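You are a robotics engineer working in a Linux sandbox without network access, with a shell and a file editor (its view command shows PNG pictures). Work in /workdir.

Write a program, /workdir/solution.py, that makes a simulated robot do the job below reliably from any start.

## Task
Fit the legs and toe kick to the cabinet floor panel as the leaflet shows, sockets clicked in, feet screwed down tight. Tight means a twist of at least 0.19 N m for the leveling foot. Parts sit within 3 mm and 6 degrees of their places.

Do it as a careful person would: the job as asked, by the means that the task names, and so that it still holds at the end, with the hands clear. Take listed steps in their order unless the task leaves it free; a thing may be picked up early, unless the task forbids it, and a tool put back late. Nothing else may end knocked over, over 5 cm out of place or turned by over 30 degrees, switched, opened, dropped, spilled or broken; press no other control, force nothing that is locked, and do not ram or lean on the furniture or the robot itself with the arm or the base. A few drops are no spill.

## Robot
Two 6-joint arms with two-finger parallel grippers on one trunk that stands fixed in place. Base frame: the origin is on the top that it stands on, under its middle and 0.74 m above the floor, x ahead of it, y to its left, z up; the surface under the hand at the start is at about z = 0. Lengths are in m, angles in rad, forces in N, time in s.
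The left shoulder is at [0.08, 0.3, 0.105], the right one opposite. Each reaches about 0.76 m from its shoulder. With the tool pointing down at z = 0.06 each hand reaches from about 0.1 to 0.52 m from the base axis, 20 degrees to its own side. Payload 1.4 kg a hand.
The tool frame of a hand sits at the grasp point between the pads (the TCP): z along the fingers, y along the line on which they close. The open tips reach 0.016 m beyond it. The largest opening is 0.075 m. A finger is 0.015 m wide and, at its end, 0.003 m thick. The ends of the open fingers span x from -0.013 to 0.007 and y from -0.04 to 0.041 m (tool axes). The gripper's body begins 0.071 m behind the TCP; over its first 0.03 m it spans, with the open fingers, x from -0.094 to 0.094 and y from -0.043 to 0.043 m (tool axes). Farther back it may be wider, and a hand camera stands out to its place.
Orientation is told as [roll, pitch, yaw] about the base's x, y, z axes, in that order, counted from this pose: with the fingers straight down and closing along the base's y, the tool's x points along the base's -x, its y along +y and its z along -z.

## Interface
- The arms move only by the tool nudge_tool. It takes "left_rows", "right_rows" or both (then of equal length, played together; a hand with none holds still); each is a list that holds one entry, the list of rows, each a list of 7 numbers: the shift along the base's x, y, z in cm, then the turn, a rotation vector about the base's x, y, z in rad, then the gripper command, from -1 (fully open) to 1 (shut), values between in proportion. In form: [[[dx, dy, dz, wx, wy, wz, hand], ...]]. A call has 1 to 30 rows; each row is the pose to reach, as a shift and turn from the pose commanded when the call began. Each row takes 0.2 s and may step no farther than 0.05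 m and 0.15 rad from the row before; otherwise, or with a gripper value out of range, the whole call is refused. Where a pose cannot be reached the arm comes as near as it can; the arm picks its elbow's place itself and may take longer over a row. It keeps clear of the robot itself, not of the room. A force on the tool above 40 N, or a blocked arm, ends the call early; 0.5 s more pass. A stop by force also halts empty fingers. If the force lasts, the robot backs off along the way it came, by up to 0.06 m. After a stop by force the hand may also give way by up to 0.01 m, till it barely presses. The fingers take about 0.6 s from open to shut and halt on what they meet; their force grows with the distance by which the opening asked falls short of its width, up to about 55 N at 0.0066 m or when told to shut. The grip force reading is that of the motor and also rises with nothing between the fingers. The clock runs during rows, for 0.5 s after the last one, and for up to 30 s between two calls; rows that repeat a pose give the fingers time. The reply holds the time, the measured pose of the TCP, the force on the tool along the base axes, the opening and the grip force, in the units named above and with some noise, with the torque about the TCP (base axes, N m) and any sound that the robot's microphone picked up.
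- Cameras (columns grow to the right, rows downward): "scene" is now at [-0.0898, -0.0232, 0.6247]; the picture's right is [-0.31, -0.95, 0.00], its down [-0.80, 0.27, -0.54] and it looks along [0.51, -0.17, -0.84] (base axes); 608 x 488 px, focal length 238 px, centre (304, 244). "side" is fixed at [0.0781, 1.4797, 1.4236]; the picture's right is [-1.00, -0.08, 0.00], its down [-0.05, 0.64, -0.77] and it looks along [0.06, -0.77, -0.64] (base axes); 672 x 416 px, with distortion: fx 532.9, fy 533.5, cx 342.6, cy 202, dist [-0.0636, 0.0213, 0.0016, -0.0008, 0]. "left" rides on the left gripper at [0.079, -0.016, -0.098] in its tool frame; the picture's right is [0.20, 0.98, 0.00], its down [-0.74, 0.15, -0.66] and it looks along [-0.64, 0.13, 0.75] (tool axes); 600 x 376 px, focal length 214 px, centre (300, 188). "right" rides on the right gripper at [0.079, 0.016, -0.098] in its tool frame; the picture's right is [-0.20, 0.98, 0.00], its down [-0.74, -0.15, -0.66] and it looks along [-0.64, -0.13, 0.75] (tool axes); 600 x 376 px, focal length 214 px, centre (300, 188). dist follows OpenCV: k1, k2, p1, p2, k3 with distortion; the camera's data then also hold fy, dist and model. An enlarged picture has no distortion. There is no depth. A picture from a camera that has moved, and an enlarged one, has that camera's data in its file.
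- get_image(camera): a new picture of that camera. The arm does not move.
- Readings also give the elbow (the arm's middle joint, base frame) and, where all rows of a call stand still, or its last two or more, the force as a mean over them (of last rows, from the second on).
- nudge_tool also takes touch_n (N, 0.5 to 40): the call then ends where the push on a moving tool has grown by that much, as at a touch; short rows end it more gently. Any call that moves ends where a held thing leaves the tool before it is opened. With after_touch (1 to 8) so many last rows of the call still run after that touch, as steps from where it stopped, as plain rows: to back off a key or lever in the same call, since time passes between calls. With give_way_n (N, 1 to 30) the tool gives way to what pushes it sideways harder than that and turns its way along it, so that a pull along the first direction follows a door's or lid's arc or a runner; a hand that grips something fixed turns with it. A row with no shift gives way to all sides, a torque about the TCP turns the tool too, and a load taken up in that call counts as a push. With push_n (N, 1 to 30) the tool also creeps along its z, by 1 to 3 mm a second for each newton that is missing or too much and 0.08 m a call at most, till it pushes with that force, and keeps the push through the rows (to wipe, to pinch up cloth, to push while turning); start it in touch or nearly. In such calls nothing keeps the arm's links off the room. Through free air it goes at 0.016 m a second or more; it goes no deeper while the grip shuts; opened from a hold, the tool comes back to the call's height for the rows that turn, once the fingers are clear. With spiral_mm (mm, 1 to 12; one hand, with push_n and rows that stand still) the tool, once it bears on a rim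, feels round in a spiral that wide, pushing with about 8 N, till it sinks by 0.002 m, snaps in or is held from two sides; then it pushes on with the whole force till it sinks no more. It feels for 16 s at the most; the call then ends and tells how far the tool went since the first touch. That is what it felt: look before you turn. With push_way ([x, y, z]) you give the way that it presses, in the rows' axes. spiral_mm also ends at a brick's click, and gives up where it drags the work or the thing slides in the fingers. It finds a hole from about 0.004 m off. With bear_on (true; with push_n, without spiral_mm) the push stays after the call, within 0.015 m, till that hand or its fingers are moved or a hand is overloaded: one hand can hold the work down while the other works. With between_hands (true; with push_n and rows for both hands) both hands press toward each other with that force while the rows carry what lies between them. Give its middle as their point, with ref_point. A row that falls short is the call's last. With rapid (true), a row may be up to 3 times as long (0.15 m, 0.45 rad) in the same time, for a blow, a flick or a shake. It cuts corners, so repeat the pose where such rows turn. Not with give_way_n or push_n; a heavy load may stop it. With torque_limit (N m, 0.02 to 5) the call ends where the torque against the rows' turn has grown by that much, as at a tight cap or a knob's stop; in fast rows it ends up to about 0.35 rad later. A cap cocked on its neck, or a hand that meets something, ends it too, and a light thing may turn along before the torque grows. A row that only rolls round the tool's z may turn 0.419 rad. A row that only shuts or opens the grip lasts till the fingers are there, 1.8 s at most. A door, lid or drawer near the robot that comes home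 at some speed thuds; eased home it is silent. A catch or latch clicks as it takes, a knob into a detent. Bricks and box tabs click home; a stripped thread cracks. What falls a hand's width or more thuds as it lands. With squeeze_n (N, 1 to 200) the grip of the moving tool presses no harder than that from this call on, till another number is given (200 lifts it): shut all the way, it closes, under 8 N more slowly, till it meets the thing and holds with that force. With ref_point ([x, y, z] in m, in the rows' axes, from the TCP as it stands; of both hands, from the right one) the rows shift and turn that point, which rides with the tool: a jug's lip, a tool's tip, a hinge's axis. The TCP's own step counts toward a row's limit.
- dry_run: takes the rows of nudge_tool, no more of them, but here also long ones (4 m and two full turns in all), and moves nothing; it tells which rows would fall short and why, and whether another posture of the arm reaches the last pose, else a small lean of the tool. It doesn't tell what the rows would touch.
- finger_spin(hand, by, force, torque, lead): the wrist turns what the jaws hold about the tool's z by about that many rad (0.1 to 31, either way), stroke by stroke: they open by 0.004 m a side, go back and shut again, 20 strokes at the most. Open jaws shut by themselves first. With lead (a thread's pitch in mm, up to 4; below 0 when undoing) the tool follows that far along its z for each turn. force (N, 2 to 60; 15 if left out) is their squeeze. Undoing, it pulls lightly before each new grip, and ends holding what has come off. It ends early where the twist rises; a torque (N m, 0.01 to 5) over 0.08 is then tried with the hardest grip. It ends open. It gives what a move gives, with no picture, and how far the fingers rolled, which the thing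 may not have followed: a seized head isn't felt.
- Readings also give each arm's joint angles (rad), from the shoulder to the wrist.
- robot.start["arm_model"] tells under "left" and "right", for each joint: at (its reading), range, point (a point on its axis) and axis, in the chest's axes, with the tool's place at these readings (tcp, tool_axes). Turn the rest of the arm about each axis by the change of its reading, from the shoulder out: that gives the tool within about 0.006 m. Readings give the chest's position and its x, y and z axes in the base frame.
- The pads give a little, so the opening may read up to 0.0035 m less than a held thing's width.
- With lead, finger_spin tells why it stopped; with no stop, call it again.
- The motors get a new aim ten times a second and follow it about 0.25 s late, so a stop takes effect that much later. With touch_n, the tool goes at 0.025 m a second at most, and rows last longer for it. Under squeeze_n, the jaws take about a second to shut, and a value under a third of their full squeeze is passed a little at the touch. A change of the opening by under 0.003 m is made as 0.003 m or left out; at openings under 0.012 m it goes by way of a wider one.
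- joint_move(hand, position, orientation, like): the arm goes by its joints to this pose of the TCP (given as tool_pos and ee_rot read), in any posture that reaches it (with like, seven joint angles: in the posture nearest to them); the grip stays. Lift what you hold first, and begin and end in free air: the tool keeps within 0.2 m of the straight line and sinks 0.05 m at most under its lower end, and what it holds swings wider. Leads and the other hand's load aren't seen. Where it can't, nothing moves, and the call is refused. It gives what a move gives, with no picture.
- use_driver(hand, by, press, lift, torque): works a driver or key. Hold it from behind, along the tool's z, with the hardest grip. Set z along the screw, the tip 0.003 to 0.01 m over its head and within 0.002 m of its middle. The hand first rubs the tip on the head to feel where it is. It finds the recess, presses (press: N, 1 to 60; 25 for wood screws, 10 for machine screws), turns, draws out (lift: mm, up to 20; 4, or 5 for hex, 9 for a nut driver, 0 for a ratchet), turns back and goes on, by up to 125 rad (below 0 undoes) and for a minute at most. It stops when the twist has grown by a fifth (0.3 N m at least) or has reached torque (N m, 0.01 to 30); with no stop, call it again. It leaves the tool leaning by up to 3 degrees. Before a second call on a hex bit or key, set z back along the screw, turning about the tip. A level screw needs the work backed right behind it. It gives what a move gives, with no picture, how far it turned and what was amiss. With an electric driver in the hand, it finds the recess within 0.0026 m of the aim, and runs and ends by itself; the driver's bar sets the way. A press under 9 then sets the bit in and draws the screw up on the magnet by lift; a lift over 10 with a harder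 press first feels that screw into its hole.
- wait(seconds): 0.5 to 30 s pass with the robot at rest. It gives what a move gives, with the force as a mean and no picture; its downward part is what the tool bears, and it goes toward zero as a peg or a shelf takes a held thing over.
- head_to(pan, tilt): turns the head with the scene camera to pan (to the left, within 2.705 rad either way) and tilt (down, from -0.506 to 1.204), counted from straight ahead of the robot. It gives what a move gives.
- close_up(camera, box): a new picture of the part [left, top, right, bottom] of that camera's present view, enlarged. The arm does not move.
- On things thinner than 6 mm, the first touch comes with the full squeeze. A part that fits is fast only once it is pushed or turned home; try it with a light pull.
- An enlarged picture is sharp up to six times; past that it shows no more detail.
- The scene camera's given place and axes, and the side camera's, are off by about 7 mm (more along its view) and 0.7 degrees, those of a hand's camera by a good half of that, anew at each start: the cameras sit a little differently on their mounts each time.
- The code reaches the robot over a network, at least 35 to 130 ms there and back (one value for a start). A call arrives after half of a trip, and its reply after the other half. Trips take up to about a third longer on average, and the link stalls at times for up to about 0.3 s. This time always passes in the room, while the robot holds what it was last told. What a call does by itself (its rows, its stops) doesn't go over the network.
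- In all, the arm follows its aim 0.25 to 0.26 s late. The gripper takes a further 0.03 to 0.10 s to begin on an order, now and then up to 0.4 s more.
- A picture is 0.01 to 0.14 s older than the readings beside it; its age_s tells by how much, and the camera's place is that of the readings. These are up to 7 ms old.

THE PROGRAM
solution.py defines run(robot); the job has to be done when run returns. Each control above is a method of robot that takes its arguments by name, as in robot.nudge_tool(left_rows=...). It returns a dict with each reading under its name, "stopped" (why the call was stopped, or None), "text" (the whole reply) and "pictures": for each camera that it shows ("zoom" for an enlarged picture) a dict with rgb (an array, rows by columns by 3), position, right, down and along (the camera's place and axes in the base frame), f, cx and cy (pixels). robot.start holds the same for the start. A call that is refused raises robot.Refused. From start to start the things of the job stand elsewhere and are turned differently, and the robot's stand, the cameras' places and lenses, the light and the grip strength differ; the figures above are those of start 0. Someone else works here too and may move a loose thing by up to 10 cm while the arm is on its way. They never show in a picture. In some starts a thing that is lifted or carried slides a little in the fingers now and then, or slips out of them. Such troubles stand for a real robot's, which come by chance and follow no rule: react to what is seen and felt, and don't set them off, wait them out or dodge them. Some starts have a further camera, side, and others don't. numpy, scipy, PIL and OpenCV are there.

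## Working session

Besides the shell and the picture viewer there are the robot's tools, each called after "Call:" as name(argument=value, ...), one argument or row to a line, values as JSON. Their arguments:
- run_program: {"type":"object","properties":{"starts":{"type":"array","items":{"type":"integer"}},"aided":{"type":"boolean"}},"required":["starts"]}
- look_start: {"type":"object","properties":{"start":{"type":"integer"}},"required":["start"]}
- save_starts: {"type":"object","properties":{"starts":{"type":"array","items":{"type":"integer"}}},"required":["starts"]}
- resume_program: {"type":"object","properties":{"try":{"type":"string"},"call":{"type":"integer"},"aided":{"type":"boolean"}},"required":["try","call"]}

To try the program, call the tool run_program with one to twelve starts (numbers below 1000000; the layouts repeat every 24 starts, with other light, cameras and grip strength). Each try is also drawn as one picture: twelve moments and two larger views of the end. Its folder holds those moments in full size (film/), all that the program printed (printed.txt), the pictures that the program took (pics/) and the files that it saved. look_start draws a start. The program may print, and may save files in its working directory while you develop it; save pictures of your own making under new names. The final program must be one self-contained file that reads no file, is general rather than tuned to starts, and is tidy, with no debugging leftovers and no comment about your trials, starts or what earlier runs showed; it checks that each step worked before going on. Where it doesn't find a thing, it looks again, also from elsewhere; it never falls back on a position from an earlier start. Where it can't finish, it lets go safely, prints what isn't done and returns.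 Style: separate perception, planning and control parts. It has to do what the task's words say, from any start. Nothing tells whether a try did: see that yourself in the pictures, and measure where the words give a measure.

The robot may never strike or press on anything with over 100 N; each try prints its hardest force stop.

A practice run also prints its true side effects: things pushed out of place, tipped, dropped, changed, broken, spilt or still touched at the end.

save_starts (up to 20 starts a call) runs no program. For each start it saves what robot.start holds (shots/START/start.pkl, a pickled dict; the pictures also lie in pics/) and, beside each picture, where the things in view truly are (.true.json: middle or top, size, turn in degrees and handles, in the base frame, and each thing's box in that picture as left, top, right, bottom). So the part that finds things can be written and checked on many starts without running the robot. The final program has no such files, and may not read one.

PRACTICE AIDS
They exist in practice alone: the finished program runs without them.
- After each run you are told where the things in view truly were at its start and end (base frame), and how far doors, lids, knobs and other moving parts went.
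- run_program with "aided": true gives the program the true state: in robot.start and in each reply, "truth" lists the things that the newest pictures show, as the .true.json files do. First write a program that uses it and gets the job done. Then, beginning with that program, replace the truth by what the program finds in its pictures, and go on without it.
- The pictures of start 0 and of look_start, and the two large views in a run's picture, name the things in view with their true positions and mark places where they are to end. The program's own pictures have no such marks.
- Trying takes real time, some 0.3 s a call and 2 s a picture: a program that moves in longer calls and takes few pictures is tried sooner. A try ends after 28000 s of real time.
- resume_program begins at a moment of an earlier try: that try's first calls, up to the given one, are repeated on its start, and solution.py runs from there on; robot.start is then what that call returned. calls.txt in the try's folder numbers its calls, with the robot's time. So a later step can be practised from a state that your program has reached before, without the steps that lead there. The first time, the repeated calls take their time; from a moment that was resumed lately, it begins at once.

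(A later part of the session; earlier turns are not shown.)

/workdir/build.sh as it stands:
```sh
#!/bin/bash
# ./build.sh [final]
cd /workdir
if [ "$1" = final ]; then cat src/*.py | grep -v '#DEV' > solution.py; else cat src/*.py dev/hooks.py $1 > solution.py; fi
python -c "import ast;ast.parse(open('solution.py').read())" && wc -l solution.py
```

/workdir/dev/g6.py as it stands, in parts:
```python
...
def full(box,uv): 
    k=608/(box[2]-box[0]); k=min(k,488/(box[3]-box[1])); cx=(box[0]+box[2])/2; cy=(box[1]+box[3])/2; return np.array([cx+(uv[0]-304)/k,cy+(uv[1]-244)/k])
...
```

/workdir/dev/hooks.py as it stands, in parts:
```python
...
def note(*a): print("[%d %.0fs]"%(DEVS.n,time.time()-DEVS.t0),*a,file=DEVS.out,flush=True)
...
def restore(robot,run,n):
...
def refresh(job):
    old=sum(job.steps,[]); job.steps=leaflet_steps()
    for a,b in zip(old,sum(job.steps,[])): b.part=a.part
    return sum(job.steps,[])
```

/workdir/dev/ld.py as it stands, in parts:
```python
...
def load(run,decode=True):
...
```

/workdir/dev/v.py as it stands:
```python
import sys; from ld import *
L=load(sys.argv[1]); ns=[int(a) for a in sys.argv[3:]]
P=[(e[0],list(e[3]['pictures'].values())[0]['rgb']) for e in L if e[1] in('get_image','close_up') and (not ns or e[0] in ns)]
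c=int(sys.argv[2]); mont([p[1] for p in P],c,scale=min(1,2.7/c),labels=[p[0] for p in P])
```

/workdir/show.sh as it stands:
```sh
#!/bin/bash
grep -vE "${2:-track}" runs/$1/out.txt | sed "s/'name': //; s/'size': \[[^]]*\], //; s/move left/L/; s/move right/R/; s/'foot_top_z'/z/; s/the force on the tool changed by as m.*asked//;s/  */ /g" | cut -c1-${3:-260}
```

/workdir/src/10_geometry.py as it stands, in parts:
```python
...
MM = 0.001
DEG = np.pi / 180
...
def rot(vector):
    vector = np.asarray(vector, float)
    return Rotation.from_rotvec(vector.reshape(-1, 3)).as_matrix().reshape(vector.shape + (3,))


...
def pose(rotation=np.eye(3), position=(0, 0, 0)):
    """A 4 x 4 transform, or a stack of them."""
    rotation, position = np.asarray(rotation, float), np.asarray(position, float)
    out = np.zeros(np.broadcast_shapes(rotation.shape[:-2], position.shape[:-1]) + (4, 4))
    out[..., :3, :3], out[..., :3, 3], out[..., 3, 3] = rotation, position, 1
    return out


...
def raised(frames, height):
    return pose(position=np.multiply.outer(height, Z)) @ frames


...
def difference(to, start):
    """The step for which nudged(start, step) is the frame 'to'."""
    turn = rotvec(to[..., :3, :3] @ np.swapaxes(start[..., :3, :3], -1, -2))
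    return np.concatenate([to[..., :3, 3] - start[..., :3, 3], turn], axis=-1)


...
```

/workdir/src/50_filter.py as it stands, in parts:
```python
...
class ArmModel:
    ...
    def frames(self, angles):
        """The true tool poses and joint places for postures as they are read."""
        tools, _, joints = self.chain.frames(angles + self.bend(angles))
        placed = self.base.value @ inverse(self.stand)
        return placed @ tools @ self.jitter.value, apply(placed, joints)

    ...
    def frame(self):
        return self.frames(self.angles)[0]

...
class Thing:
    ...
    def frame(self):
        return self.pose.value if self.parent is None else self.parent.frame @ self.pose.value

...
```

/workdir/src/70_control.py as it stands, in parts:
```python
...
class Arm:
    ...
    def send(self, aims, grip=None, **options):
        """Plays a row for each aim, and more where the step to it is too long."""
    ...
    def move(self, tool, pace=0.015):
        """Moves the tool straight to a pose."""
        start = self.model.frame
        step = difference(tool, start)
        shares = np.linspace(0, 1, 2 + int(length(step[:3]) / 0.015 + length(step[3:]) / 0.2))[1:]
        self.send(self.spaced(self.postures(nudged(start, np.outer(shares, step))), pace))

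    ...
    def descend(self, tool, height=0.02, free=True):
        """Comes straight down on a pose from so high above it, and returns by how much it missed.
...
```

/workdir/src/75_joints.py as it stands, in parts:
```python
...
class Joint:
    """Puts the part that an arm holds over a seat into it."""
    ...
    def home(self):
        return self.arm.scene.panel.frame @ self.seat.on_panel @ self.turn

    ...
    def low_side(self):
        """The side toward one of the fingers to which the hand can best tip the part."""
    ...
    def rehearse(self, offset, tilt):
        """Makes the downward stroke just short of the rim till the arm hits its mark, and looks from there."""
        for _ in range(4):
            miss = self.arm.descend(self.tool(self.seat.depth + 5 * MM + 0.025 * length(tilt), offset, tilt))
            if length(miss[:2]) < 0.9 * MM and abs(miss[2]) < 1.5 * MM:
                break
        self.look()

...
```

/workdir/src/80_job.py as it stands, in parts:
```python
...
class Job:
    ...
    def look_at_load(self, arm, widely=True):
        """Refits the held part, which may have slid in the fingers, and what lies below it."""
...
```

```bash
cd /workdir; ./show.sh 031_start1 'try|FOUND|missing|mount|track| move |pick miss|gripped' 150 | tail -100
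```

```text
[514 826s] turned 0.6 h 3.2 0.12 0.0 
[515 828s] turned 0.8 h 3.2 0.14 0.02 
[516 830s] turned 1.0 h 3.2 0.09 -0.03 
[517 832s] turned 1.2 h 3.2 0.12 0.0 
[518 833s] turned 1.4 h 3.2 0.12 0.0 
[519 835s] turned 1.6 h 3.2 0.14 0.02 
[520 837s] turned 1.8 h 3.2 0.16 0.04 
[521 839s] turned 2.0 h 3.2 0.09 -0.03 
[522 840s] turned 2.09 h 3.2 0.13 0.01 
[527 848s] turned 0.2 h 2.2 0.11 -0.01 
[528 850s] turned 0.4 h 2.2 0.15 0.03 
[529 852s] turned 0.6 h 2.2 0.12 0.0 
[530 854s] turned 0.8 h 2.2 0.1 -0.02 
[531 856s] turned 1.0 h 2.2 0.11 -0.01 
[532 858s] turned 1.2 h 2.2 0.16 0.04 
[533 859s] turned 1.4 h 2.2 0.15 0.03 
[534 861s] turned 1.6 h 2.2 0.15 0.03 
[535 863s] turned 1.8 h 2.2 0.16 0.04 
[536 865s] turned 2.0 h 2.2 0.12 0.0 
[537 866s] turned 2.09 h 2.2 0.05 -0.07 
[542 874s] turned 0.2 h 1.3 0.24 0.12 
[543 876s] turned 0.39 h 1.3 0.28 0.16 
[544 878s] turned 0.54 h 1.3 0.46 0.34 
[546 880s] checkpoint 546 []
[546 880s] CARRY right leveling foot [ 0.12 -0.6 -0. ] [ 0.37 -0.3 0.11] True 2.695000445928742 [ -24.37 -8.87 -138.22]
[562 901s] checkpoint 562 ['arm', 'seat', 'turn']
[569 917s] landed [0. 0. 0.] [ 0.59 0.52 -2.1 ] [-0.03 1. -0. ]
[570 920s] righted [ -4.3 0.16 -10.04 0.51 28.58 1.62]
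[573 929s] pushed 7 [-3.28 0.13 1.16 2.8 -4.66 1.82] 
[576 931s] checkpoint 576 []
[582 945s] turned 2.44 h 9.5 0.12 0.0 
[587 959s] turned 2.44 h 8.6 0.11 -0.01 
[592 975s] turned 2.44 h 7.4 0.09 -0.03 
[597 990s] turned 2.44 h 6.0 0.07 -0.04 
[602 1005s] turned 2.44 h 4.9 0.12 0.01 
[607 1019s] turned 2.44 h 3.7 0.08 -0.03 
[612 1029s] turned 0.2 h 2.6 0.12 0.01 
[613 1031s] turned 0.4 h 2.6 0.08 -0.03 
[614 1033s] turned 0.6 h 2.6 0.17 0.06 
[615 1035s] turned 0.8 h 2.6 0.14 0.03 
[616 1037s] turned 1.0 h 2.6 0.18 0.06 
[617 1040s] turned 1.2 h 2.6 0.16 0.04 
[618 1042s] turned 1.4 h 2.6 0.15 0.03 
[619 1044s] turned 1.6 h 2.6 0.15 0.03 
[620 1046s] turned 1.8 h 2.6 0.12 0.0 
[621 1049s] turned 2.0 h 2.6 0.13 0.01 
[622 1051s] turned 2.2 h 2.6 0.12 0.0 
[623 1053s] turned 2.4 h 2.6 0.11 -0.01 
[624 1055s] turned 2.44 h 2.6 0.11 -0.01 
[629 1066s] turned 0.2 h 1.4 0.12 0.0 
[630 1069s] turned 0.4 h 1.4 0.14 0.02 
[631 1071s] turned 0.6 h 1.4 0.06 -0.06 
[632 1074s] turned 0.8 h 1.4 0.14 0.02 
[633 1076s] turned 1.0 h 1.4 0.1 -0.02 
[634 1079s] turned 1.2 h 1.4 0.18 0.06 
[635 1082s] turned 1.4 h 1.4 0.07 -0.05 
[636 1084s] turned 1.6 h 1.4 0.19 0.07 
[637 1086s] turned 1.8 h 1.4 0.29 0.17 
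[638 1089s] turned 1.94 h 1.4 0.35 0.23 
[639 1090s] turned 2.02 h 1.4 0.37 0.25 
[640 1092s] turned 2.08 h 1.4 0.42 0.3 
[642 1094s] checkpoint 642 []
[642 1094s] CARRY right leveling foot [ 0.13 -0.51 -0. ] [ 0.23 -0.04 0.11] True 2.5447991321320917 [ -33.87 -15.79 -126.41]
[657 1115s] checkpoint 657 ['arm', 'seat', 'turn']
[664 1132s] landed [0. 0. 0.] [ 0.24 -0.28 -3.03] [-0.87 0.49 0. ]
[665 1136s] righted [ -2.16 -5.36 -10.85 -27.03 10.6 0.13]
[668 1147s] pushed 7 [ 0.12 -3.37 0.83 4.12 -5.33 -0.27] 
[671 1151s] checkpoint 671 []
[681 1173s] turned 2.44 h 9.1 0.09 -0.03 
[686 1192s] turned 2.44 h 8.5 0.11 0.01 
[691 1210s] turned 2.44 h 7.5 0.13 0.02 
[696 1228s] turned 2.44 h 6.3 0.16 0.05 
[701 1246s] turned 2.44 h 4.7 0.15 0.03 
[706 1264s] turned 2.44 h 3.5 0.12 -0.01 
[711 1274s] turned 0.2 h 2.6 0.18 0.06 
[712 1276s] turned 0.4 h 2.6 0.13 0.01 
[713 1278s] turned 0.6 h 2.6 0.12 -0.01 
[714 1280s] turned 0.8 h 2.6 0.15 0.02 
[715 1282s] turned 1.0 h 2.6 0.16 0.03 
[716 1284s] turned 1.2 h 2.6 0.12 -0.01 
[717 1286s] turned 1.4 h 2.6 0.18 0.05 
[718 1288s] turned 1.6 h 2.6 0.17 0.04 
[719 1290s] turned 1.8 h 2.6 0.21 0.08 
[720 1292s] turned 2.0 h 2.6 0.16 0.02 
[721 1295s] turned 2.2 h 2.6 0.15 0.0 
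[722 1297s] turned 2.4 h 2.6 0.17 0.02 
[723 1299s] turned 2.44 h 2.6 0.15 0.0 
[728 1309s] turned 0.2 h 1.6 0.12 -0.03 
[729 1311s] turned 0.4 h 1.6 0.09 -0.06 
[730 1314s] turned 0.6 h 1.6 0.2 0.05 
[731 1316s] turned 0.8 h 1.6 0.15 0.0 
[732 1318s] turned 1.0 h 1.6 0.18 0.03 
[733 1321s] turned 1.2 h 1.6 0.18 0.03 
[734 1323s] turned 1.4 h 1.6 0.14 -0.01 
[735 1326s] turned 1.6 h 1.6 0.19 0.04 
[736 1328s] turned 1.8 h 1.6 0.3 0.15 
[737 1330s] turned 1.96 h 1.6 0.42 0.27 
[738 1332s] turned 2.02 h 1.6 0.35 0.2 
[739 1334s] turned 2.13 h 1.6 0.48 0.33 
[741 1336s] checkpoint 741 []
```

```bash
cd /workdir; ./show.sh 031_start1 'try|FOUND|mount|track| move |pick miss|gripped|turned|checkpoint' 150 | head -64; grep missing runs/023_start1/out.txt | tail -12
```

```text
[123 0s] CARRY right leg socket [0.2 0.25 0. ] [ 0.24 -0.31 0.01] True 6.367756396246022 [ 17.43 -37.39 47.9 ]
[129 9s] spin leg socket 0.151
[149 51s] landed [0. 0. 0.] [-0.17 0.63 -1.43] [0.75 0.66 0. ]
[150 55s] righted [-0.28 -0.39 -3.15 -2.57 -2.04 -8.27]
[152 61s] landed [-0.33 0.3 0. ] [ 0.82 0.12 -1.24] [0.75 0.66 0. ]
[153 63s] righted [-0.14 -0.16 -3.08 -4.03 3.22 -2.28]
[155 69s] landed [ 0.06 -0.63 0. ] [ 0.3 -0.79 -1.92] [0.75 0.66 0. ]
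[156 72s] righted [-0.15 -0.23 -3.16 0.54 2.02 -0.17]
[161 85s] landed [0.47 0.62 0. ] [ 0.57 -0.21 -1.97] [0.75 0.66 0. ]
[162 87s] righted [-0.12 -0.29 -2.62 -0.36 0.25 -1.69]
[164 93s] landed [-0.89 -0.16 0. ] [ 0.22 -0.35 -1.62] [0.75 0.66 0. ]
[165 96s] righted [-0.18 -0.57 -2.79 -0.73 -1.28 -2.62]
[167 102s] landed [ 0.85 -0.54 0. ] [ 0.67 -0.85 -1.92] [0.75 0.66 0. ]
[168 105s] righted [ 0.3 -0.15 -2.78 1.99 2.91 3.09]
[173 118s] landed [-0.29 1.06 0. ] [ 0.63 0.49 -1.77] [0.75 0.66 0. ]
[174 121s] righted [-0.05 -0.15 -2.86 -0.38 1.89 -5. ]
[176 127s] landed [-0.55 -1.06 0. ] [ 0.57 -0.14 -1.41] [0.75 0.66 0. ]
[177 130s] righted [ 0.16 0.01 -2.81 3.07 -2.02 -2.28]
[179 136s] landed [1.2 0.44 0. ] [ 0.75 0.21 -1.91] [0.75 0.66 0. ]
[180 139s] righted [ 0.05 0.32 -3.76 -1.57 4. 3.12]
[183 146s] pushed 28 [-0.08 0.05 -0.67 0.43 -6.44 -1.7 ] heard: snap
[186 149s] CARRY left kick board clip [ 0.38 0.28 -0. ] [ 0.36 -0.03 0.02] True 7.674225470014774 [ -2.62 -9.77 -29.92]
[190 153s] spin kick board clip 0.295
[206 182s] landed [0. 0. 0.] [-0.95 -0.31 0.13] [ 0.5 0.87 -0. ]
[207 185s] righted [ -2.01 0.45 -2.12 -11.48 7.36 -6.77]
[209 189s] landed [-0.33 0.3 0. ] [ 0.27 0.81 -1.44] [ 0.5 0.87 -0. ]
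[210 192s] righted [ -0.84 0.82 -2.39 -13.16 6.28 -4.94]
[212 196s] landed [ 0.06 -0.63 0. ] [ 0.73 0.71 -1.75] [ 0.5 0.87 -0. ]
[213 199s] righted [ -0.51 0.75 -1.87 -16.53 8.23 -2.16]
[219 212s] landed [0.47 0.62 0. ] [0.27 0.13 0.83] [ 0.5 0.87 -0. ]
[220 215s] righted [-1.45 1.58 -2.29 -5.59 10.24 -3.2 ]
[222 219s] landed [-0.89 -0.16 0. ] [-0.19 0.27 -3.7 ] [ 0.5 0.87 -0. ]
[223 223s] righted [ -0.8 0.84 -14.26 -2.23 10.88 -6.93]
[226 232s] pushed 12 [-0.69 0.56 -0.82 -3.8 3.75 -1.62] 
[229 237s] CARRY left kick board clip [ 0.39 0.17 -0. ] [ 0.1 -0.08 0. ] False 13.32702922603319 [ 0. 0. 30.]
[233 241s] spin kick board clip 0.303
[249 274s] CARRY right kick board clip [ 0.1 -0.08 0. ] [ 0.37 -0.3 0.02] True 7.017093770894311 [ 0. 0. 30.]
[256 283s] spin kick board clip 0.313
[269 308s] landed [0. 0. 0.] [ 0.13 -0.02 -0.93] [-0.49 0.87 -0. ]
[270 311s] righted [ 0.08 1.3 0.03 -9.01 -14.2 -0.4 ]
[272 316s] landed [-0.33 0.3 0. ] [ 0.2 0.42 -0.63] [-0.49 0.87 -0. ]
[273 319s] righted [ -0.68 0.84 -0.6 -12.95 -11.35 0.29]
[275 324s] landed [ 0.06 -0.63 0. ] [-0.01 0.05 -1.57] [-0.49 0.87 -0. ]
[276 327s] righted [ -0.64 0.91 -0.65 -11.85 -12.74 -1.14]
[281 338s] landed [0.47 0.62 0. ] [0.89 0.99 0.66] [-0.49 0.87 -0. ]
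[282 341s] righted [ 0.56 1.18 0.52 -9.81 -13.66 3.04]
[284 346s] landed [-0.89 -0.16 0. ] [-1.14 0.35 -1.36] [-0.49 0.87 -0. ]
[285 349s] righted [ -1.5 1.01 -0.12 -8.9 -14.32 -0.74]
[287 354s] landed [ 0.85 -0.54 0. ] [ 0.02 -0.74 -2.08] [-0.49 0.87 -0. ]
[288 357s] righted [ 0.22 0.19 -11.55 -6.98 -4.43 -0.31]
[291 366s] pushed 12 [ 0.26 0.12 0.01 -5.42 -3.35 0.8 ] 
[294 369s] CARRY right leg post [ 0.44 -0.42 0. ] [ 0.36 -0.03 0.02] True 2.0556821020177036 [ -7.85 -29.31 -29.31]
[307 388s] spin leg post 0.159
[315 406s] landed [0. 0. 0.] [ 0.08 -0.1 -2.25] [-0.51 0.86 0. ]
[316 410s] righted [-0.04 -0.61 -9.05 -7.21 0.93 0.79]
[319 420s] pushed 12 [ 0.62 -0.24 0.36 -0.16 -2.68 -0.02] 
[322 424s] CARRY right leg post [ 0.36 -0.42 0. ] [ 0.37 -0.3 0.02] True 1.90001629417218 [ -5.24 -19.54 -29.69]
[335 442s] spin leg post 0.108
[344 463s] landed [0. 0. 0.] [ 0.41 -0.57 -2.7 ] [-0.51 0.86 0. ]
[345 467s] righted [-0.29 -1.14 -7.91 -0.93 6.04 -2.07]
[348 477s] pushed 12 [ 0.07 -1.1 0.71 0.18 -1.6 1.48] 
[351 481s] CARRY right leg post [ 0.29 -0.42 0. ] [ 0.23 -0.04 0.02] True 1.7563667494656987 [ -3.49 -19.8 -19.8 ]
[363 497s] spin leg post 0.117
[373 516s] landed [0. 0. 0.] [ 0.1 0.39 -1.13] [-0.64 0.77 0. ]
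[10 28s] missing ['leveling foot']
[12 31s] missing ['leveling foot']
[14 35s] missing ['leveling foot']
[16 39s] missing ['leveling foot']
[18 42s] missing ['leveling foot']
[20 45s] missing ['leveling foot']
[22 48s] missing ['leveling foot']
[24 52s] missing ['leveling foot']
[26 54s] missing ['leveling foot']
[28 57s] missing ['leveling foot']
[30 60s] missing ['leveling foot']
[32 64s] missing ['leveling foot']
```

View /workdir/runs/031_start1/film.png

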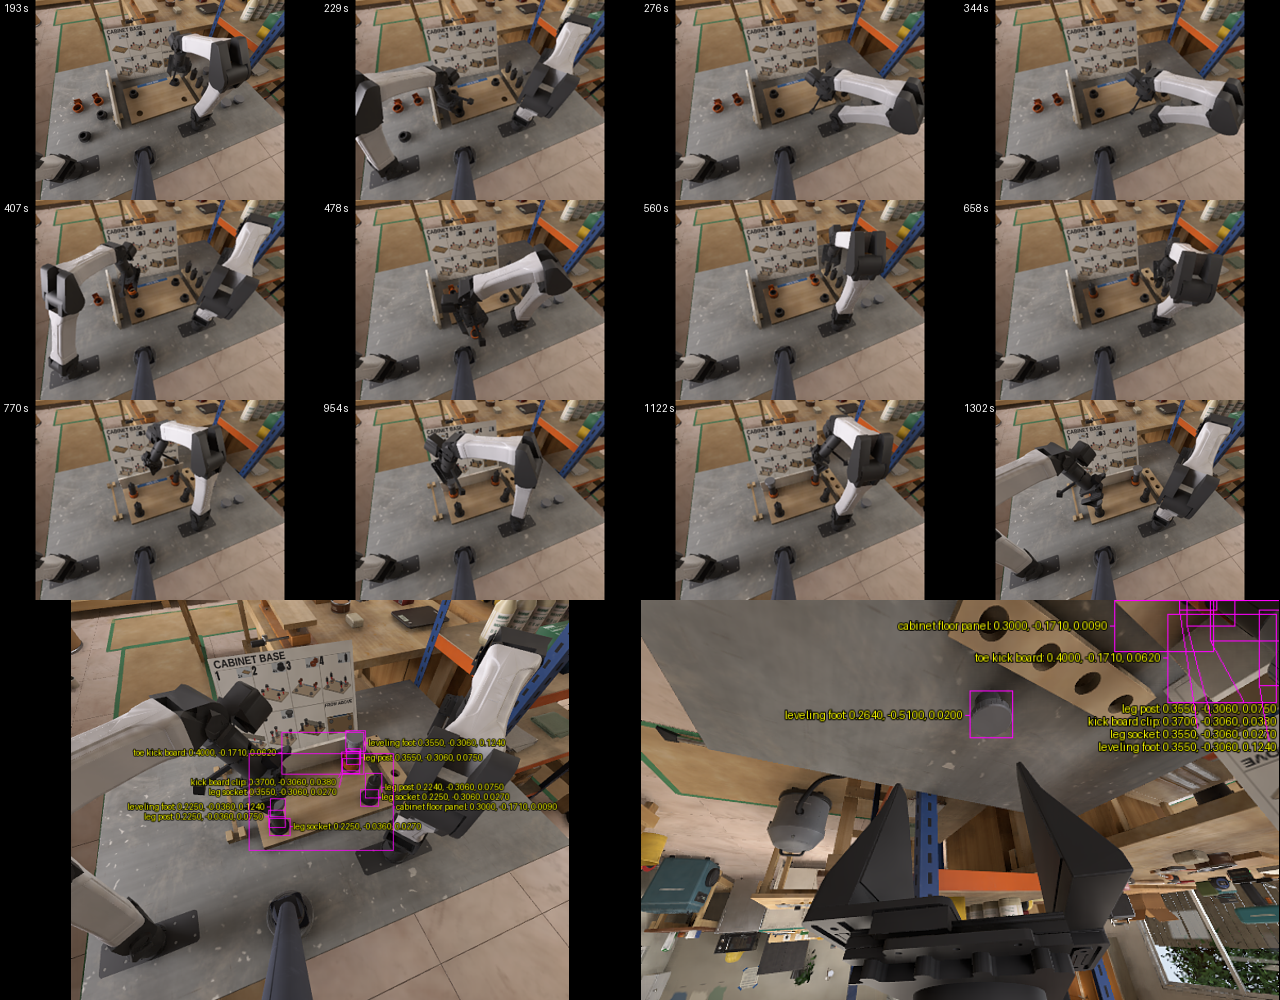

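```bash
cd /workdir
awk '/^def run\(robot\)/{n++} n==2' runs/022_start1/solution.py; grep -v "track\| move " runs/022_start1/out.txt | tail -26 | cut -c1-200; ./show.sh 031_start1 'try|FOUND|mount|track| move |pick miss|gripped|turned' 150 | grep -A7 "CARRY.*toe"; ls runs/031_start1 | tr '\n' ' '
```

```text
def run(robot):
    job,m=restore(robot,'012_start1',179); arm,seat,turn=m['arm'],m['seat'],m['turn']; thing=arm.load; panel=job.scene.panel
    def goal(): return panel.frame@seat.on_panel@turn
    def rel(): return 1e3*difference(thing.frame,raised(goal(),seat.depth))
    rng=np.random.default_rng(0); bias=np.zeros(2)
    for tilt,u,F in ((7,X,8),(0,X,12)):
        def Q(h,o=(0,0)): return arm.model.postures(shift(*np.multiply(o-bias,MM))@raised(nudged(goal(),np.r_[0,0,0,tilt*DEG*np.cross(Z,u)]),seat.depth+np.asarray(h)*MM)@inverse(thing.pose.value))
        arm.send(np.vstack([np.linspace(arm.aim,Q(26),4)[1:],Q([26,20,12,4])])); note('dry',rel())
        job.look_at_load(arm,True); note('dry',rel())
        for k in range(22):
            o=rng.uniform(-2,2,2)+(u[:2] if tilt else 0)*1.0
            arm.send(Q([10,24,24,16,8,0,-6],o)); r=rel(); bias+=.4*(r[:2]-o)
            q=arm.model.angles; arm.send(np.linspace(arm.aim,q+yielding(arm,-F*Z),6)[1:]); r2=rel()
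            note('try',o,r[:3],'IN ' if r2[2]<-6 else 'out',r2)
        arm.send(Q([10,14])); job.look_at_load(arm,True); note('after',rel())
[184 9s] try [ 1.55 -0.92] [ 1.59  0.17 -1.9 ] out [  1.61   0.75  -3.27  12.97 109.74   2.92]
[186 14s] try [-0.84 -1.93] [-0.9  -1.45  0.43] out [ -0.26   0.04  -0.74   6.82 113.02   0.94]
[188 18s] try [2.25 1.65] [  0.36   1.46 -10.5 ] IN  [ -0.08   2.04 -12.58  18.81 132.42   5.18]
[190 23s] try [1.43 0.92] [ 0.65  0.42 -3.89] out [  0.13   0.99  -5.07  14.51 129.01   4.79]
[192 28s] try [1.17 1.74] [ 0.5   1.73 -9.22] IN  [  0.1    2.12 -11.21  15.78 133.91   4.89]
[194 33s] try [ 2.26 -1.99] [ 2.25 -1.38 -0.57] out [  2.71  -0.35  -2.16   6.46 120.82   4.  ]
[196 38s] try [ 2.43 -1.87] [ 3.41 -1.81 -0.88] out [  3.33  -1.43  -1.97   4.09 116.43   3.82]
[198 43s] try [ 1.92 -1.3 ] [ 2.61 -0.8  -1.14] out [  3.37   0.12  -3.13   5.46 119.1    1.95]
[200 47s] try [2.45 0.17] [ 2.51  0.08 -2.12] out [  2.1    1.18  -4.88   7.61 123.49   4.18]
[202 52s] try [ 0.2  -0.31] [ 0.59 -0.44 -4.19] out [  1.05   0.09  -5.5    7.31 122.6    2.15]
[204 56s] try [-0.89 -1.5 ] [-0.98  0.09 -8.39] IN  [ -0.62   1.19 -10.07  14.65 132.23   1.94]
[206 61s] try [1.68 0.59] [ 1.35  0.48 -4.17] out [  1.35   0.62  -5.68   9.38 127.03   4.38]
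[208 66s] try [ 1.46 -0.47] [ 1.24 -0.88 -2.9 ] IN  [  1.18  -0.09  -6.3   11.24 126.11   2.68]
[210 71s] try [2.99 1.92] [ 1.67  0.8  -5.25] IN  [  1.41   0.75  -6.46   8.35 125.28   4.32]
[212 76s] try [1.74 0.6 ] [ 2.02  0.16 -5.57] IN  [  1.47   0.43  -7.06   9.4  127.08   1.43]
[214 80s] try [ 1.75 -0.44] [ 1.95 -0.28 -5.56] IN  [  1.95   0.41  -6.66   7.55 128.03   2.16]
[216 85s] try [-0.46  0.89] [0.55 0.75 1.59] IN  [  0.65   1.31  -9.1    6.52 126.25   2.1 ]
[218 90s] try [ 1.1  -0.76] [ 1.05 -0.47 -5.45] IN  [  1.     0.17  -7.04   9.15 127.11   2.49]
[220 95s] try [0.94 1.56] [0.22 0.45 1.52] out [  1.01   1.53  -4.98   3.92 121.87   3.92]
[222 100s] try [ 2.74 -0.57] [ 2.91 -0.42 -3.25] out [  2.55   0.64  -5.63  11.67 128.     2.88]
[224 105s] try [ 1.29 -0.71] [ 1.42 -0.17 -5.63] IN  [  1.66   0.5   -6.82   9.92 128.92   2.61]
[226 110s] try [ 1.38 -0.65] [ 1.35 -0.14 -5.91] IN  [  1.39   0.29  -7.3    5.3  124.55   3.08]
[229 113s] after [  3.29  -2.47  18.27  37.47 190.79 -15.26]
[230 115s] dry [ -0.56   0.85   0.     6.6   14.75 -10.61]
[232 118s] dry [ -1.27   0.8   -0.39  17.41  21.89 -20.52]
[234 123s] try [-0.43  1.56] [-1.26  1.19 -1.11] out [ -1.4    2.66  -3.07   8.25  13.07 -11.09]
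[407 584s] CARRY right toe kick board [0.37 0.08 0. ] [ 0.41 -0.17 0.03] True 7.3434273607357206 [-23.51 -23.51 -87.75]
[423 616s] checkpoint 423 ['arm', 'seat', 'turn']
[430 636s] landed [0. 0. 0.] [-0.57 1.14 -0.22] [-1. -0.01 -0. ]
[431 640s] righted [-2.38 0. -3.35 -4.3 8.25 -0.26]
[434 654s] pushed 12 [ 0.68 -1.41 -3.93 -10.46 -5.25 0.64] 
[437 657s] checkpoint 437 []
[437 657s] CARRY right leveling foot [ 0.39 -0.55 -0. ] [ 0.36 -0.03 0.11] True 2.267480350544577 [ 5.24 -29.69 19.54]
[452 679s] checkpoint 452 ['arm', 'seat', 'turn']
calls.txt ck_123.pkl ck_143.pkl ck_186.pkl ck_199.pkl ck_229.pkl ck_264.pkl ck_294.pkl ck_310.pkl ck_322.pkl ck_338.pkl ck_351.pkl ck_368.pkl ck_380.pkl ck_396.pkl ck_407.pkl ck_423.pkl ck_437.pkl ck_452.pkl ck_472.pkl ck_546.pkl ck_562.pkl ck_576.pkl ck_642.pkl ck_657.pkl ck_671.pkl ck_741.pkl film film.png log.pkl out.txt pics printed.txt solution.py 
```

```bash
cd /workdir; cat > dev/x.py <<'EOF'
def pushing(self, tools, force, sideways=np.zeros(3)):
        postures = self.postures(tools)
        tool, axes, joints = self.chain.frames(postures)
        levers = np.cross(axes, (tool @ self.load.pose.value)[..., None, :3, 3] - joints)
        push = sideways - np.multiply.outer(force, Z)
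        return postures + (levers @ push[..., None])[..., 0] / self.STIFFNESS
def run(robot):
    job,more=restore(robot,'031_start1',199); seats=refresh(job)
    arm=more['arm']; seat=seats[4]; thing=arm.load
    j=Joint(arm,seat,more['turn'],lambda:job.look_at_load(arm)); rim=seat.depth; side=j.low_side()
    def at(): return 1e3*difference(thing.frame,raised(j.home,rim))
    rng=np.random.default_rng(1)
    for name,deg,bes in (('A',6,0.9),('C',0,0),('D',4,0.4),('E',8,0.3)):
        tilt=deg*DEG*np.cross(Z,side); beside=bes*MM*side; n=0
        for k in range(8):
            if k%4==0: j.rehearse(beside,tilt)
            off=np.r_[rng.uniform(-.6,.6,2),0]*MM
            arm.descend(j.tool(rim-3*MM,beside+off,tilt),0.022,free=False); a=at()
            landed=thing.frame[:3,3]-j.home[:3,3]; flat=landed*(1,1,0)
            if name in 'AE':
                t=np.array([1,1,1,1,1,.8,.6,.4,.2,0,0,0])[:,None]; sunk=np.array([0,1,2,2,2,2,2,2,2,2,2,2])*MM
                aims=pushing(arm,j.tool(landed[2]-sunk,flat-(1-t)*beside,t*tilt),np.array([3,6,8,8,8,8,7,7,6,6,5,4.]))
            elif name=='C':
                i=np.arange(24); amp=np.r_[np.linspace(0.5,2.6,20),2,1,0,0]
                aims=pushing(arm,j.tool(np.full(24,landed[2]-1*MM),flat*0),np.full(24,5.),amp[:,None]*np.c_[np.cos(i*1.05),np.sin(i*1.05),0*i])
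            else:
                i=np.arange(20); amp=np.r_[1,1,np.linspace(1,0.3,15),0.15,0,0]; ang=np.r_[0,0,np.arange(18)*0.9]
                tl=amp[:,None]*(rot(np.outer(ang,Z))@tilt)
                aims=pushing(arm,j.tool(np.full(20,landed[2]-1*MM),flat-beside*(1-amp[:,None]),tl),np.full(20,5.5))
            arm.send(aims); b=at(); n+=b[2]<-4
            note('PECK',name,a[:3]-1e3*beside,b,'IN' if b[2]<-4 else '')
            arm.move(j.tool(rim+10*MM,flat*0))
        note('TOTAL',name,n)
EOF
./build.sh dev/x.py
```

```text
2006 solution.py
```

Call:
resume_program(
  try="031_start1",
  call=199,
  aided=true,
)

```text
start 1: the program ran to its end; ended at 681 s after 125 calls; force stops 0; side effects: base clip1 is still touched; picture: runs/032_start1/film.png
truly, at the start (base frame, m): leg post middle [0.21, -0.425, 0.057], turned -90.0 degrees; leg post middle [0.28, -0.425, 0.057], turned -90.0 degrees; leg post middle [0.35, -0.425, 0.057], turned -90.0 degrees; leg post middle [0.42, -0.425, 0.057], turned -90.0 degrees; kick board clip middle [0.399, 0.171, 0.015], turned -74.0 degrees; kick board clip middle [0.392, 0.279, 0.015], turned -89.0 degrees; toe kick board middle [0.365, 0.08, 0.042], turned 0.0 degrees; leg socket middle [0.149, 0.159, 0.019], turned -90.0 degrees; leveling foot middle [0.113, -0.508, 0.02], turned -76.0 degrees; leg socket middle [0.195, 0.249, 0.019], turned -96.0 degrees; leveling foot middle [0.109, -0.594, 0.02], turned -56.0 degrees; leg socket middle [0.285, 0.158, 0.019], turned -79.0 degrees; leveling foot middle [0.378, -0.549, 0.02], turned -77.0 degrees; leg socket middle [0.289, 0.273, 0.019], turned -31.0 degrees; leveling foot middle [0.264, -0.51, 0.02], turned -72.0 degrees; screw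 box middle [0.358, -0.891, 0.238], turned -86.0 degrees
truly, at the end (base frame, m): leg post middle [0.21, -0.425, 0.057], turned -90.0 degrees; leg post middle [0.28, -0.425, 0.057], turned -90.0 degrees; leg post middle [0.35, -0.425, 0.057], turned -90.0 degrees; leg post middle [0.42, -0.425, 0.057], turned -90.0 degrees; kick board clip middle [0.399, 0.171, 0.015], turned -74.0 degrees; kick board clip middle [0.369, -0.035, 0.07], turned -90.0 degrees; toe kick board middle [0.365, 0.08, 0.042], turned 0.0 degrees; leg socket middle [0.355, -0.304, 0.027], turned 150.0 degrees; leveling foot middle [0.113, -0.508, 0.02], turned -76.0 degrees; leg socket middle [0.225, -0.305, 0.028], turned 149.0 degrees; leveling foot middle [0.109, -0.594, 0.02], turned -56.0 degrees; leg socket middle [0.224, -0.035, 0.027], turned -90.0 degrees; leveling foot middle [0.378, -0.549, 0.02], turned -77.0 degrees; leg socket middle [0.354, -0.034, 0.027], turned -89.0 degrees; leveling foot middle [0.264, -0.51, 0.02], turned -72.0 degrees; cabinet floor panel middle [0.299, -0.169, 0.009], turned -90.0 degrees
```

```bash
cd /workdir; grep -E "PECK|TOTAL" runs/032_start1/out.txt | sed 's/  */ /g'; grep "track kick" runs/032_start1/out.txt | tail -4
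```

```text
[205 21s] PECK A [-1.35 -0.1 -0.19] [-1.71 0.56 -2.03 -4.69 2.58 -3.9 ] 
[208 32s] PECK A [-1.16 1.43 -0.04] [ -1.53 1.55 -1.62 -10.38 7.08 -4.03] 
[211 43s] PECK A [-0.14 0.11 -8.98] [ -0.53 1.25 -22.98 4.03 13.05 -4.87] IN
[214 53s] PECK A [ 0.72 0.76 -1.11] [-0.52 1.89 -1.48 -7.67 10.34 -3.66] 
[221 73s] PECK A [ 0.49 -0.47 1.38] [-0.9 0.68 -2.03 0.76 12.23 -3.13] 
[224 83s] PECK A [ 0.61 -0.36 -1.22] [ 0.16 0.42 -1.5 -8.21 8.88 -0.84] 
[227 94s] PECK A [ 0.44 1.58 -0.98] [-0.71 1.71 -2.07 -9.63 12.91 -1.06] 
[230 105s] PECK A [ 0.51 0.38 -3.38] [ -1.02 1.26 -18.52 6.7 22.21 -1.98] IN
[231 106s] TOTAL A 2
[236 126s] PECK C [-0.85 0.08 -0.8 ] [ 0.15 1.93 -2.49 11.8 -0.3 0.94] 
[239 141s] PECK C [-0.46 -0.73 -0.78] [ -0.09 2.3 -14.4 24. 11.68 2.7 ] IN
[242 156s] PECK C [ 0.7 -0.11 -0.36] [ -0.11 2.21 -12.19 20.43 9.37 1.24] IN
[245 173s] PECK C [-0.4 0.11 -0.67] [ -0.22 1.83 -13.01 20.06 8.69 0.12] IN
[251 193s] PECK C [-0.63 -0.09 -1.48] [ -0.61 1.48 -13.61 16.43 10.18 1.63] IN
[254 207s] PECK C [-0.49 -0.26 -1.29] [ -0.66 1.57 -12.22 19.61 9.82 2.81] IN
[257 221s] PECK C [-0.87 0.36 -1.1 ] [ -0.69 1.76 -13.16 20.92 8.13 1.63] IN
[260 238s] PECK C [-0.47 -0.77 -0.82] [ -0.45 2.23 -11.23 17.81 8.79 1.55] IN
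[261 239s] TOTAL C 7
[267 259s] PECK D [-0.14 0.71 -2.46] [ -1.36 2.19 -24.94 24.36 25.55 2.12] IN
[270 274s] PECK D [ 0.06 2.25 -1.29] [-0.97 2.27 -2.24 -2.08 6.09 3.22] 
[273 288s] PECK D [-0.23 0.76 -3.65] [ -1.59 2.36 -24.6 22.22 23.76 4.93] IN
[276 302s] PECK D [0.07 0.36 0. ] [ -1.26 2.57 -24.2 30.86 27.11 -0.96] IN
[283 325s] PECK D [0.19 0.15 0.01] [-0.66 1.06 -1.95 1.9 0.4 1.94] 
[286 339s] PECK D [ 0.42 0.28 -0.56] [-0.91 0.68 -2.03 -4.19 6.03 3.48] 
[289 351s] PECK D [ 0.47 0.92 -0.51] [ -0.88 2.65 -19.31 21.96 19.19 2.7 ] IN
[292 364s] PECK D [ 0.6 0.89 -0.74] [-0.32 1.19 -2.31 -4.36 3.95 1.18] 
[293 366s] TOTAL D 4
[299 385s] PECK E [-0.36 -0.19 -2.83] [ -1.55 1.45 -19.14 9.55 19.52 0.24] IN
[302 396s] PECK E [ 0.02 -0.3 2.53] [-1.04 -0.29 -1.24 -4.46 5.84 -6.82] 
[305 407s] PECK E [-0.55 0.24 -2.21] [ -1.78 2.01 -17.12 12.84 20.01 -0.84] IN
[308 418s] PECK E [ 0.11 -0.61 2.47] [-1.39 -0.79 -1.1 -8.37 9.86 -7.57] 
[314 433s] PECK E [ 0.26 -0.09 2.73] [ -1.26 1.47 -12.31 13.37 21.8 -3.01] IN
[317 442s] PECK E [0.38 0.17 0.08] [-1.05 2.27 -2.06 -5.33 14.52 -2.98] 
[320 452s] PECK E [ 0.22 -1.76 2.89] [-1.12 -1.42 -1.1 -4.65 14.15 -2.04] 
[323 463s] PECK E [ 0.09 -1.33 2.31] [-0.37 -0.83 -1.39 -1.95 7.05 -5.21] 
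[324 465s] TOTAL E 3
[296 374s]     track kick board clip q 0.74 n 111 s 2.7 d 0.14 [362 -34  55] True err [ 7.5  1.5 -0. ] yaw 0.3 tilt 8/8.0
[297 375s]     track kick board clip q 0.74 n 111 s 0.3 d 0.14 [362 -34  56] True err [7.8 1.4 0.7] yaw 0.2 tilt 8/7.9
[311 424s]     track kick board clip q 0.70 n 111 s 0.2 d 0.14 [361 -34  54] True err [ 7.5  1.3 -0.4] yaw 0.5 tilt 8/7.9
[312 425s]     track kick board clip q 0.72 n 111 s 0.2 d 0.14 [362 -33  54] True err [ 7.8  2.2 -0.4] yaw 0.7 tilt 8/7.9
```

```bash
cd /workdir
grep -E "(try|FOUND) level" runs/023_start1/out.txt | sed 's/  */ /g' | cut -c1-150 | head -30; cd dev; python v.py 023_start1 4 2 4 6 8 10 12 14 16 18 20 22 24
```

```text
[2 9s] try leveling foot q 0.41 n 69 s 0.6 d 0.29 [144 155 -1] [0.04 0.23 0.07] err [ 31.1 663.4 -1. ] yaw -4.0 tilt 0/0.2
[2 9s] try leveling foot q 0.36 n 82 s 0.2 d 0.33 [191 243 1] [0.04 0.21 0.05] err [ 77.6 751. 0.5] yaw -4.0 tilt 0/0.1
[2 9s] try leveling foot q 0.39 n 62 s 0.3 d 0.41 [362 160 1] [0.25 0.71 0.38] err [ 98.5 669.7 0.7] yaw 2.0 tilt 0/0.1
[6 21s] try leveling foot q 0.74 n 93 s 0.2 d 0.43 [ 124 -599 1] [-0.01 1.09 -0.01] err [15.1 -5. 0.5] yaw -4.0 tilt 0/0.1
[6 21s] try leveling foot q 0.70 n 88 s 0.4 d 0.37 [ 127 -512 1] [-0. 1.05 -0. ] err [13.9 -3.8 0.8] yaw -4.0 tilt 0/0.2
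[6 21s] try leveling foot q 0.53 n 94 s 0.7 d 0.45 [ 396 -551 -1] [ 0. 0.99 -0. ] err [17.6 -2.6 -0.8] yaw -3.0 tilt 0/0.2
[6 21s] try leveling foot q 0.49 n 88 s 0.1 d 0.38 [ 279 -512 0] [0.01 1.02 0. ] err [15. -1.9 0.3] yaw 2.0 tilt 0/0.1
[6 21s] FOUND leveling foot q 0.74 n 93 s 0.2 d 0.43 [ 125 -599 0] True err [15.6 -5.2 0. ] yaw -4.0 tilt 0/0.0
[6 21s] FOUND leveling foot q 0.70 n 88 s 0.4 d 0.37 [ 127 -512 0] True err [14.4 -4.2 0.1] yaw -4.0 tilt 0/0.1
[6 22s] FOUND leveling foot q 0.53 n 94 s 0.7 d 0.45 [ 396 -551 0] True err [17.6 -2.4 -0.5] yaw -3.0 tilt 0/0.3
[8 25s] try leveling foot q 0.41 n 70 s 0.0 d 0.34 [ 42 -286 0] [-0.01 0.81 -0.03] err [-70.6 222. 0.1] yaw -4.0 tilt 0/0.0
[8 25s] try leveling foot q 0.60 n 34 s 7.9 d 0.36 [ -8 -17 1] [0. 0.23 0.02] err [-121.2 491.2 0.5] yaw -3.8 tilt 0/0.2
[12 31s] try leveling foot q 0.36 n 97 s 0.6 d 0.48 [ 91 580 -1] [0.15 0.92 0.36] err [ -21.9 1088.1 -0.6] yaw -4.0 tilt 0/0.1
[12 31s] try leveling foot q 0.38 n 97 s 0.1 d 0.45 [100 550 0] [0.14 0.75 0.33] err [ -12.9 1058.1 -0.3] yaw -4.0 tilt 0/0.1
[12 31s] try leveling foot q 0.38 n 96 s 0.1 d 0.49 [146 598 0] [0.16 1.08 0.37] err [ 33.3 1106.3 0.1] yaw -4.0 tilt 0/0.0
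[12 31s] try leveling foot q 0.35 n 85 s 0.2 d 0.48 [207 597 0] [0.18 0.81 0.41] err [ -56.7 1107.2 0.4] yaw 2.0 tilt 0/0.1
[12 31s] try leveling foot q 0.38 n 97 s 1.8 d 0.50 [ 86 599 0] [0.15 1.15 0.36] err [ -26.6 1107. -0.4] yaw -4.1 tilt 0/0.1
[14 34s] try leveling foot q 0.46 n 75 s 0.2 d 0.34 [ 276 -512 0] [ 0. 1.13 -0. ] err [12.3 -1.7 0.1] yaw 2.0 tilt 0/0.1
[14 34s] try leveling foot q 0.35 n 88 s 0.7 d 0.36 [ 103 -305 0] [-0.01 0.63 -0.02] err [ -9.9 202.8 0.4] yaw -4.0 tilt 0/0.1
[16 39s] try leveling foot q 0.36 n 57 s 0.1 d 0.38 [37 52 0] [0.01 1.15 0. ] err [-76. 560. 0.1] yaw -4.0 tilt 0/0.0
[18 42s] try leveling foot q 0.50 n 51 s 0.2 d 0.30 [ 278 -511 0] [0. 0.98 0. ] err [13.9 -1.3 -0.1] yaw 2.0 tilt 0/0.0
[22 48s] try leveling foot q 0.61 n 47 s 0.1 d 0.37 [ 277 -510 0] None err [12.5 0.4 -0.1] yaw 2.0 tilt 0/0.1
[22 48s] try leveling foot q 0.42 n 53 s 1.6 d 0.43 [ 470 -344 0] [0.01 1.1 0.03] err [ 92.2 205.3 0.3] yaw -3.0 tilt 0/0.3
[24 51s] try leveling foot None
[28 57s] try leveling foot q 0.36 n 43 s 0.8 d 0.48 [505 6 0] [0.02 1.64 0.03] err [126.6 555.3 0.1] yaw -3.0 tilt 0/0.1
```

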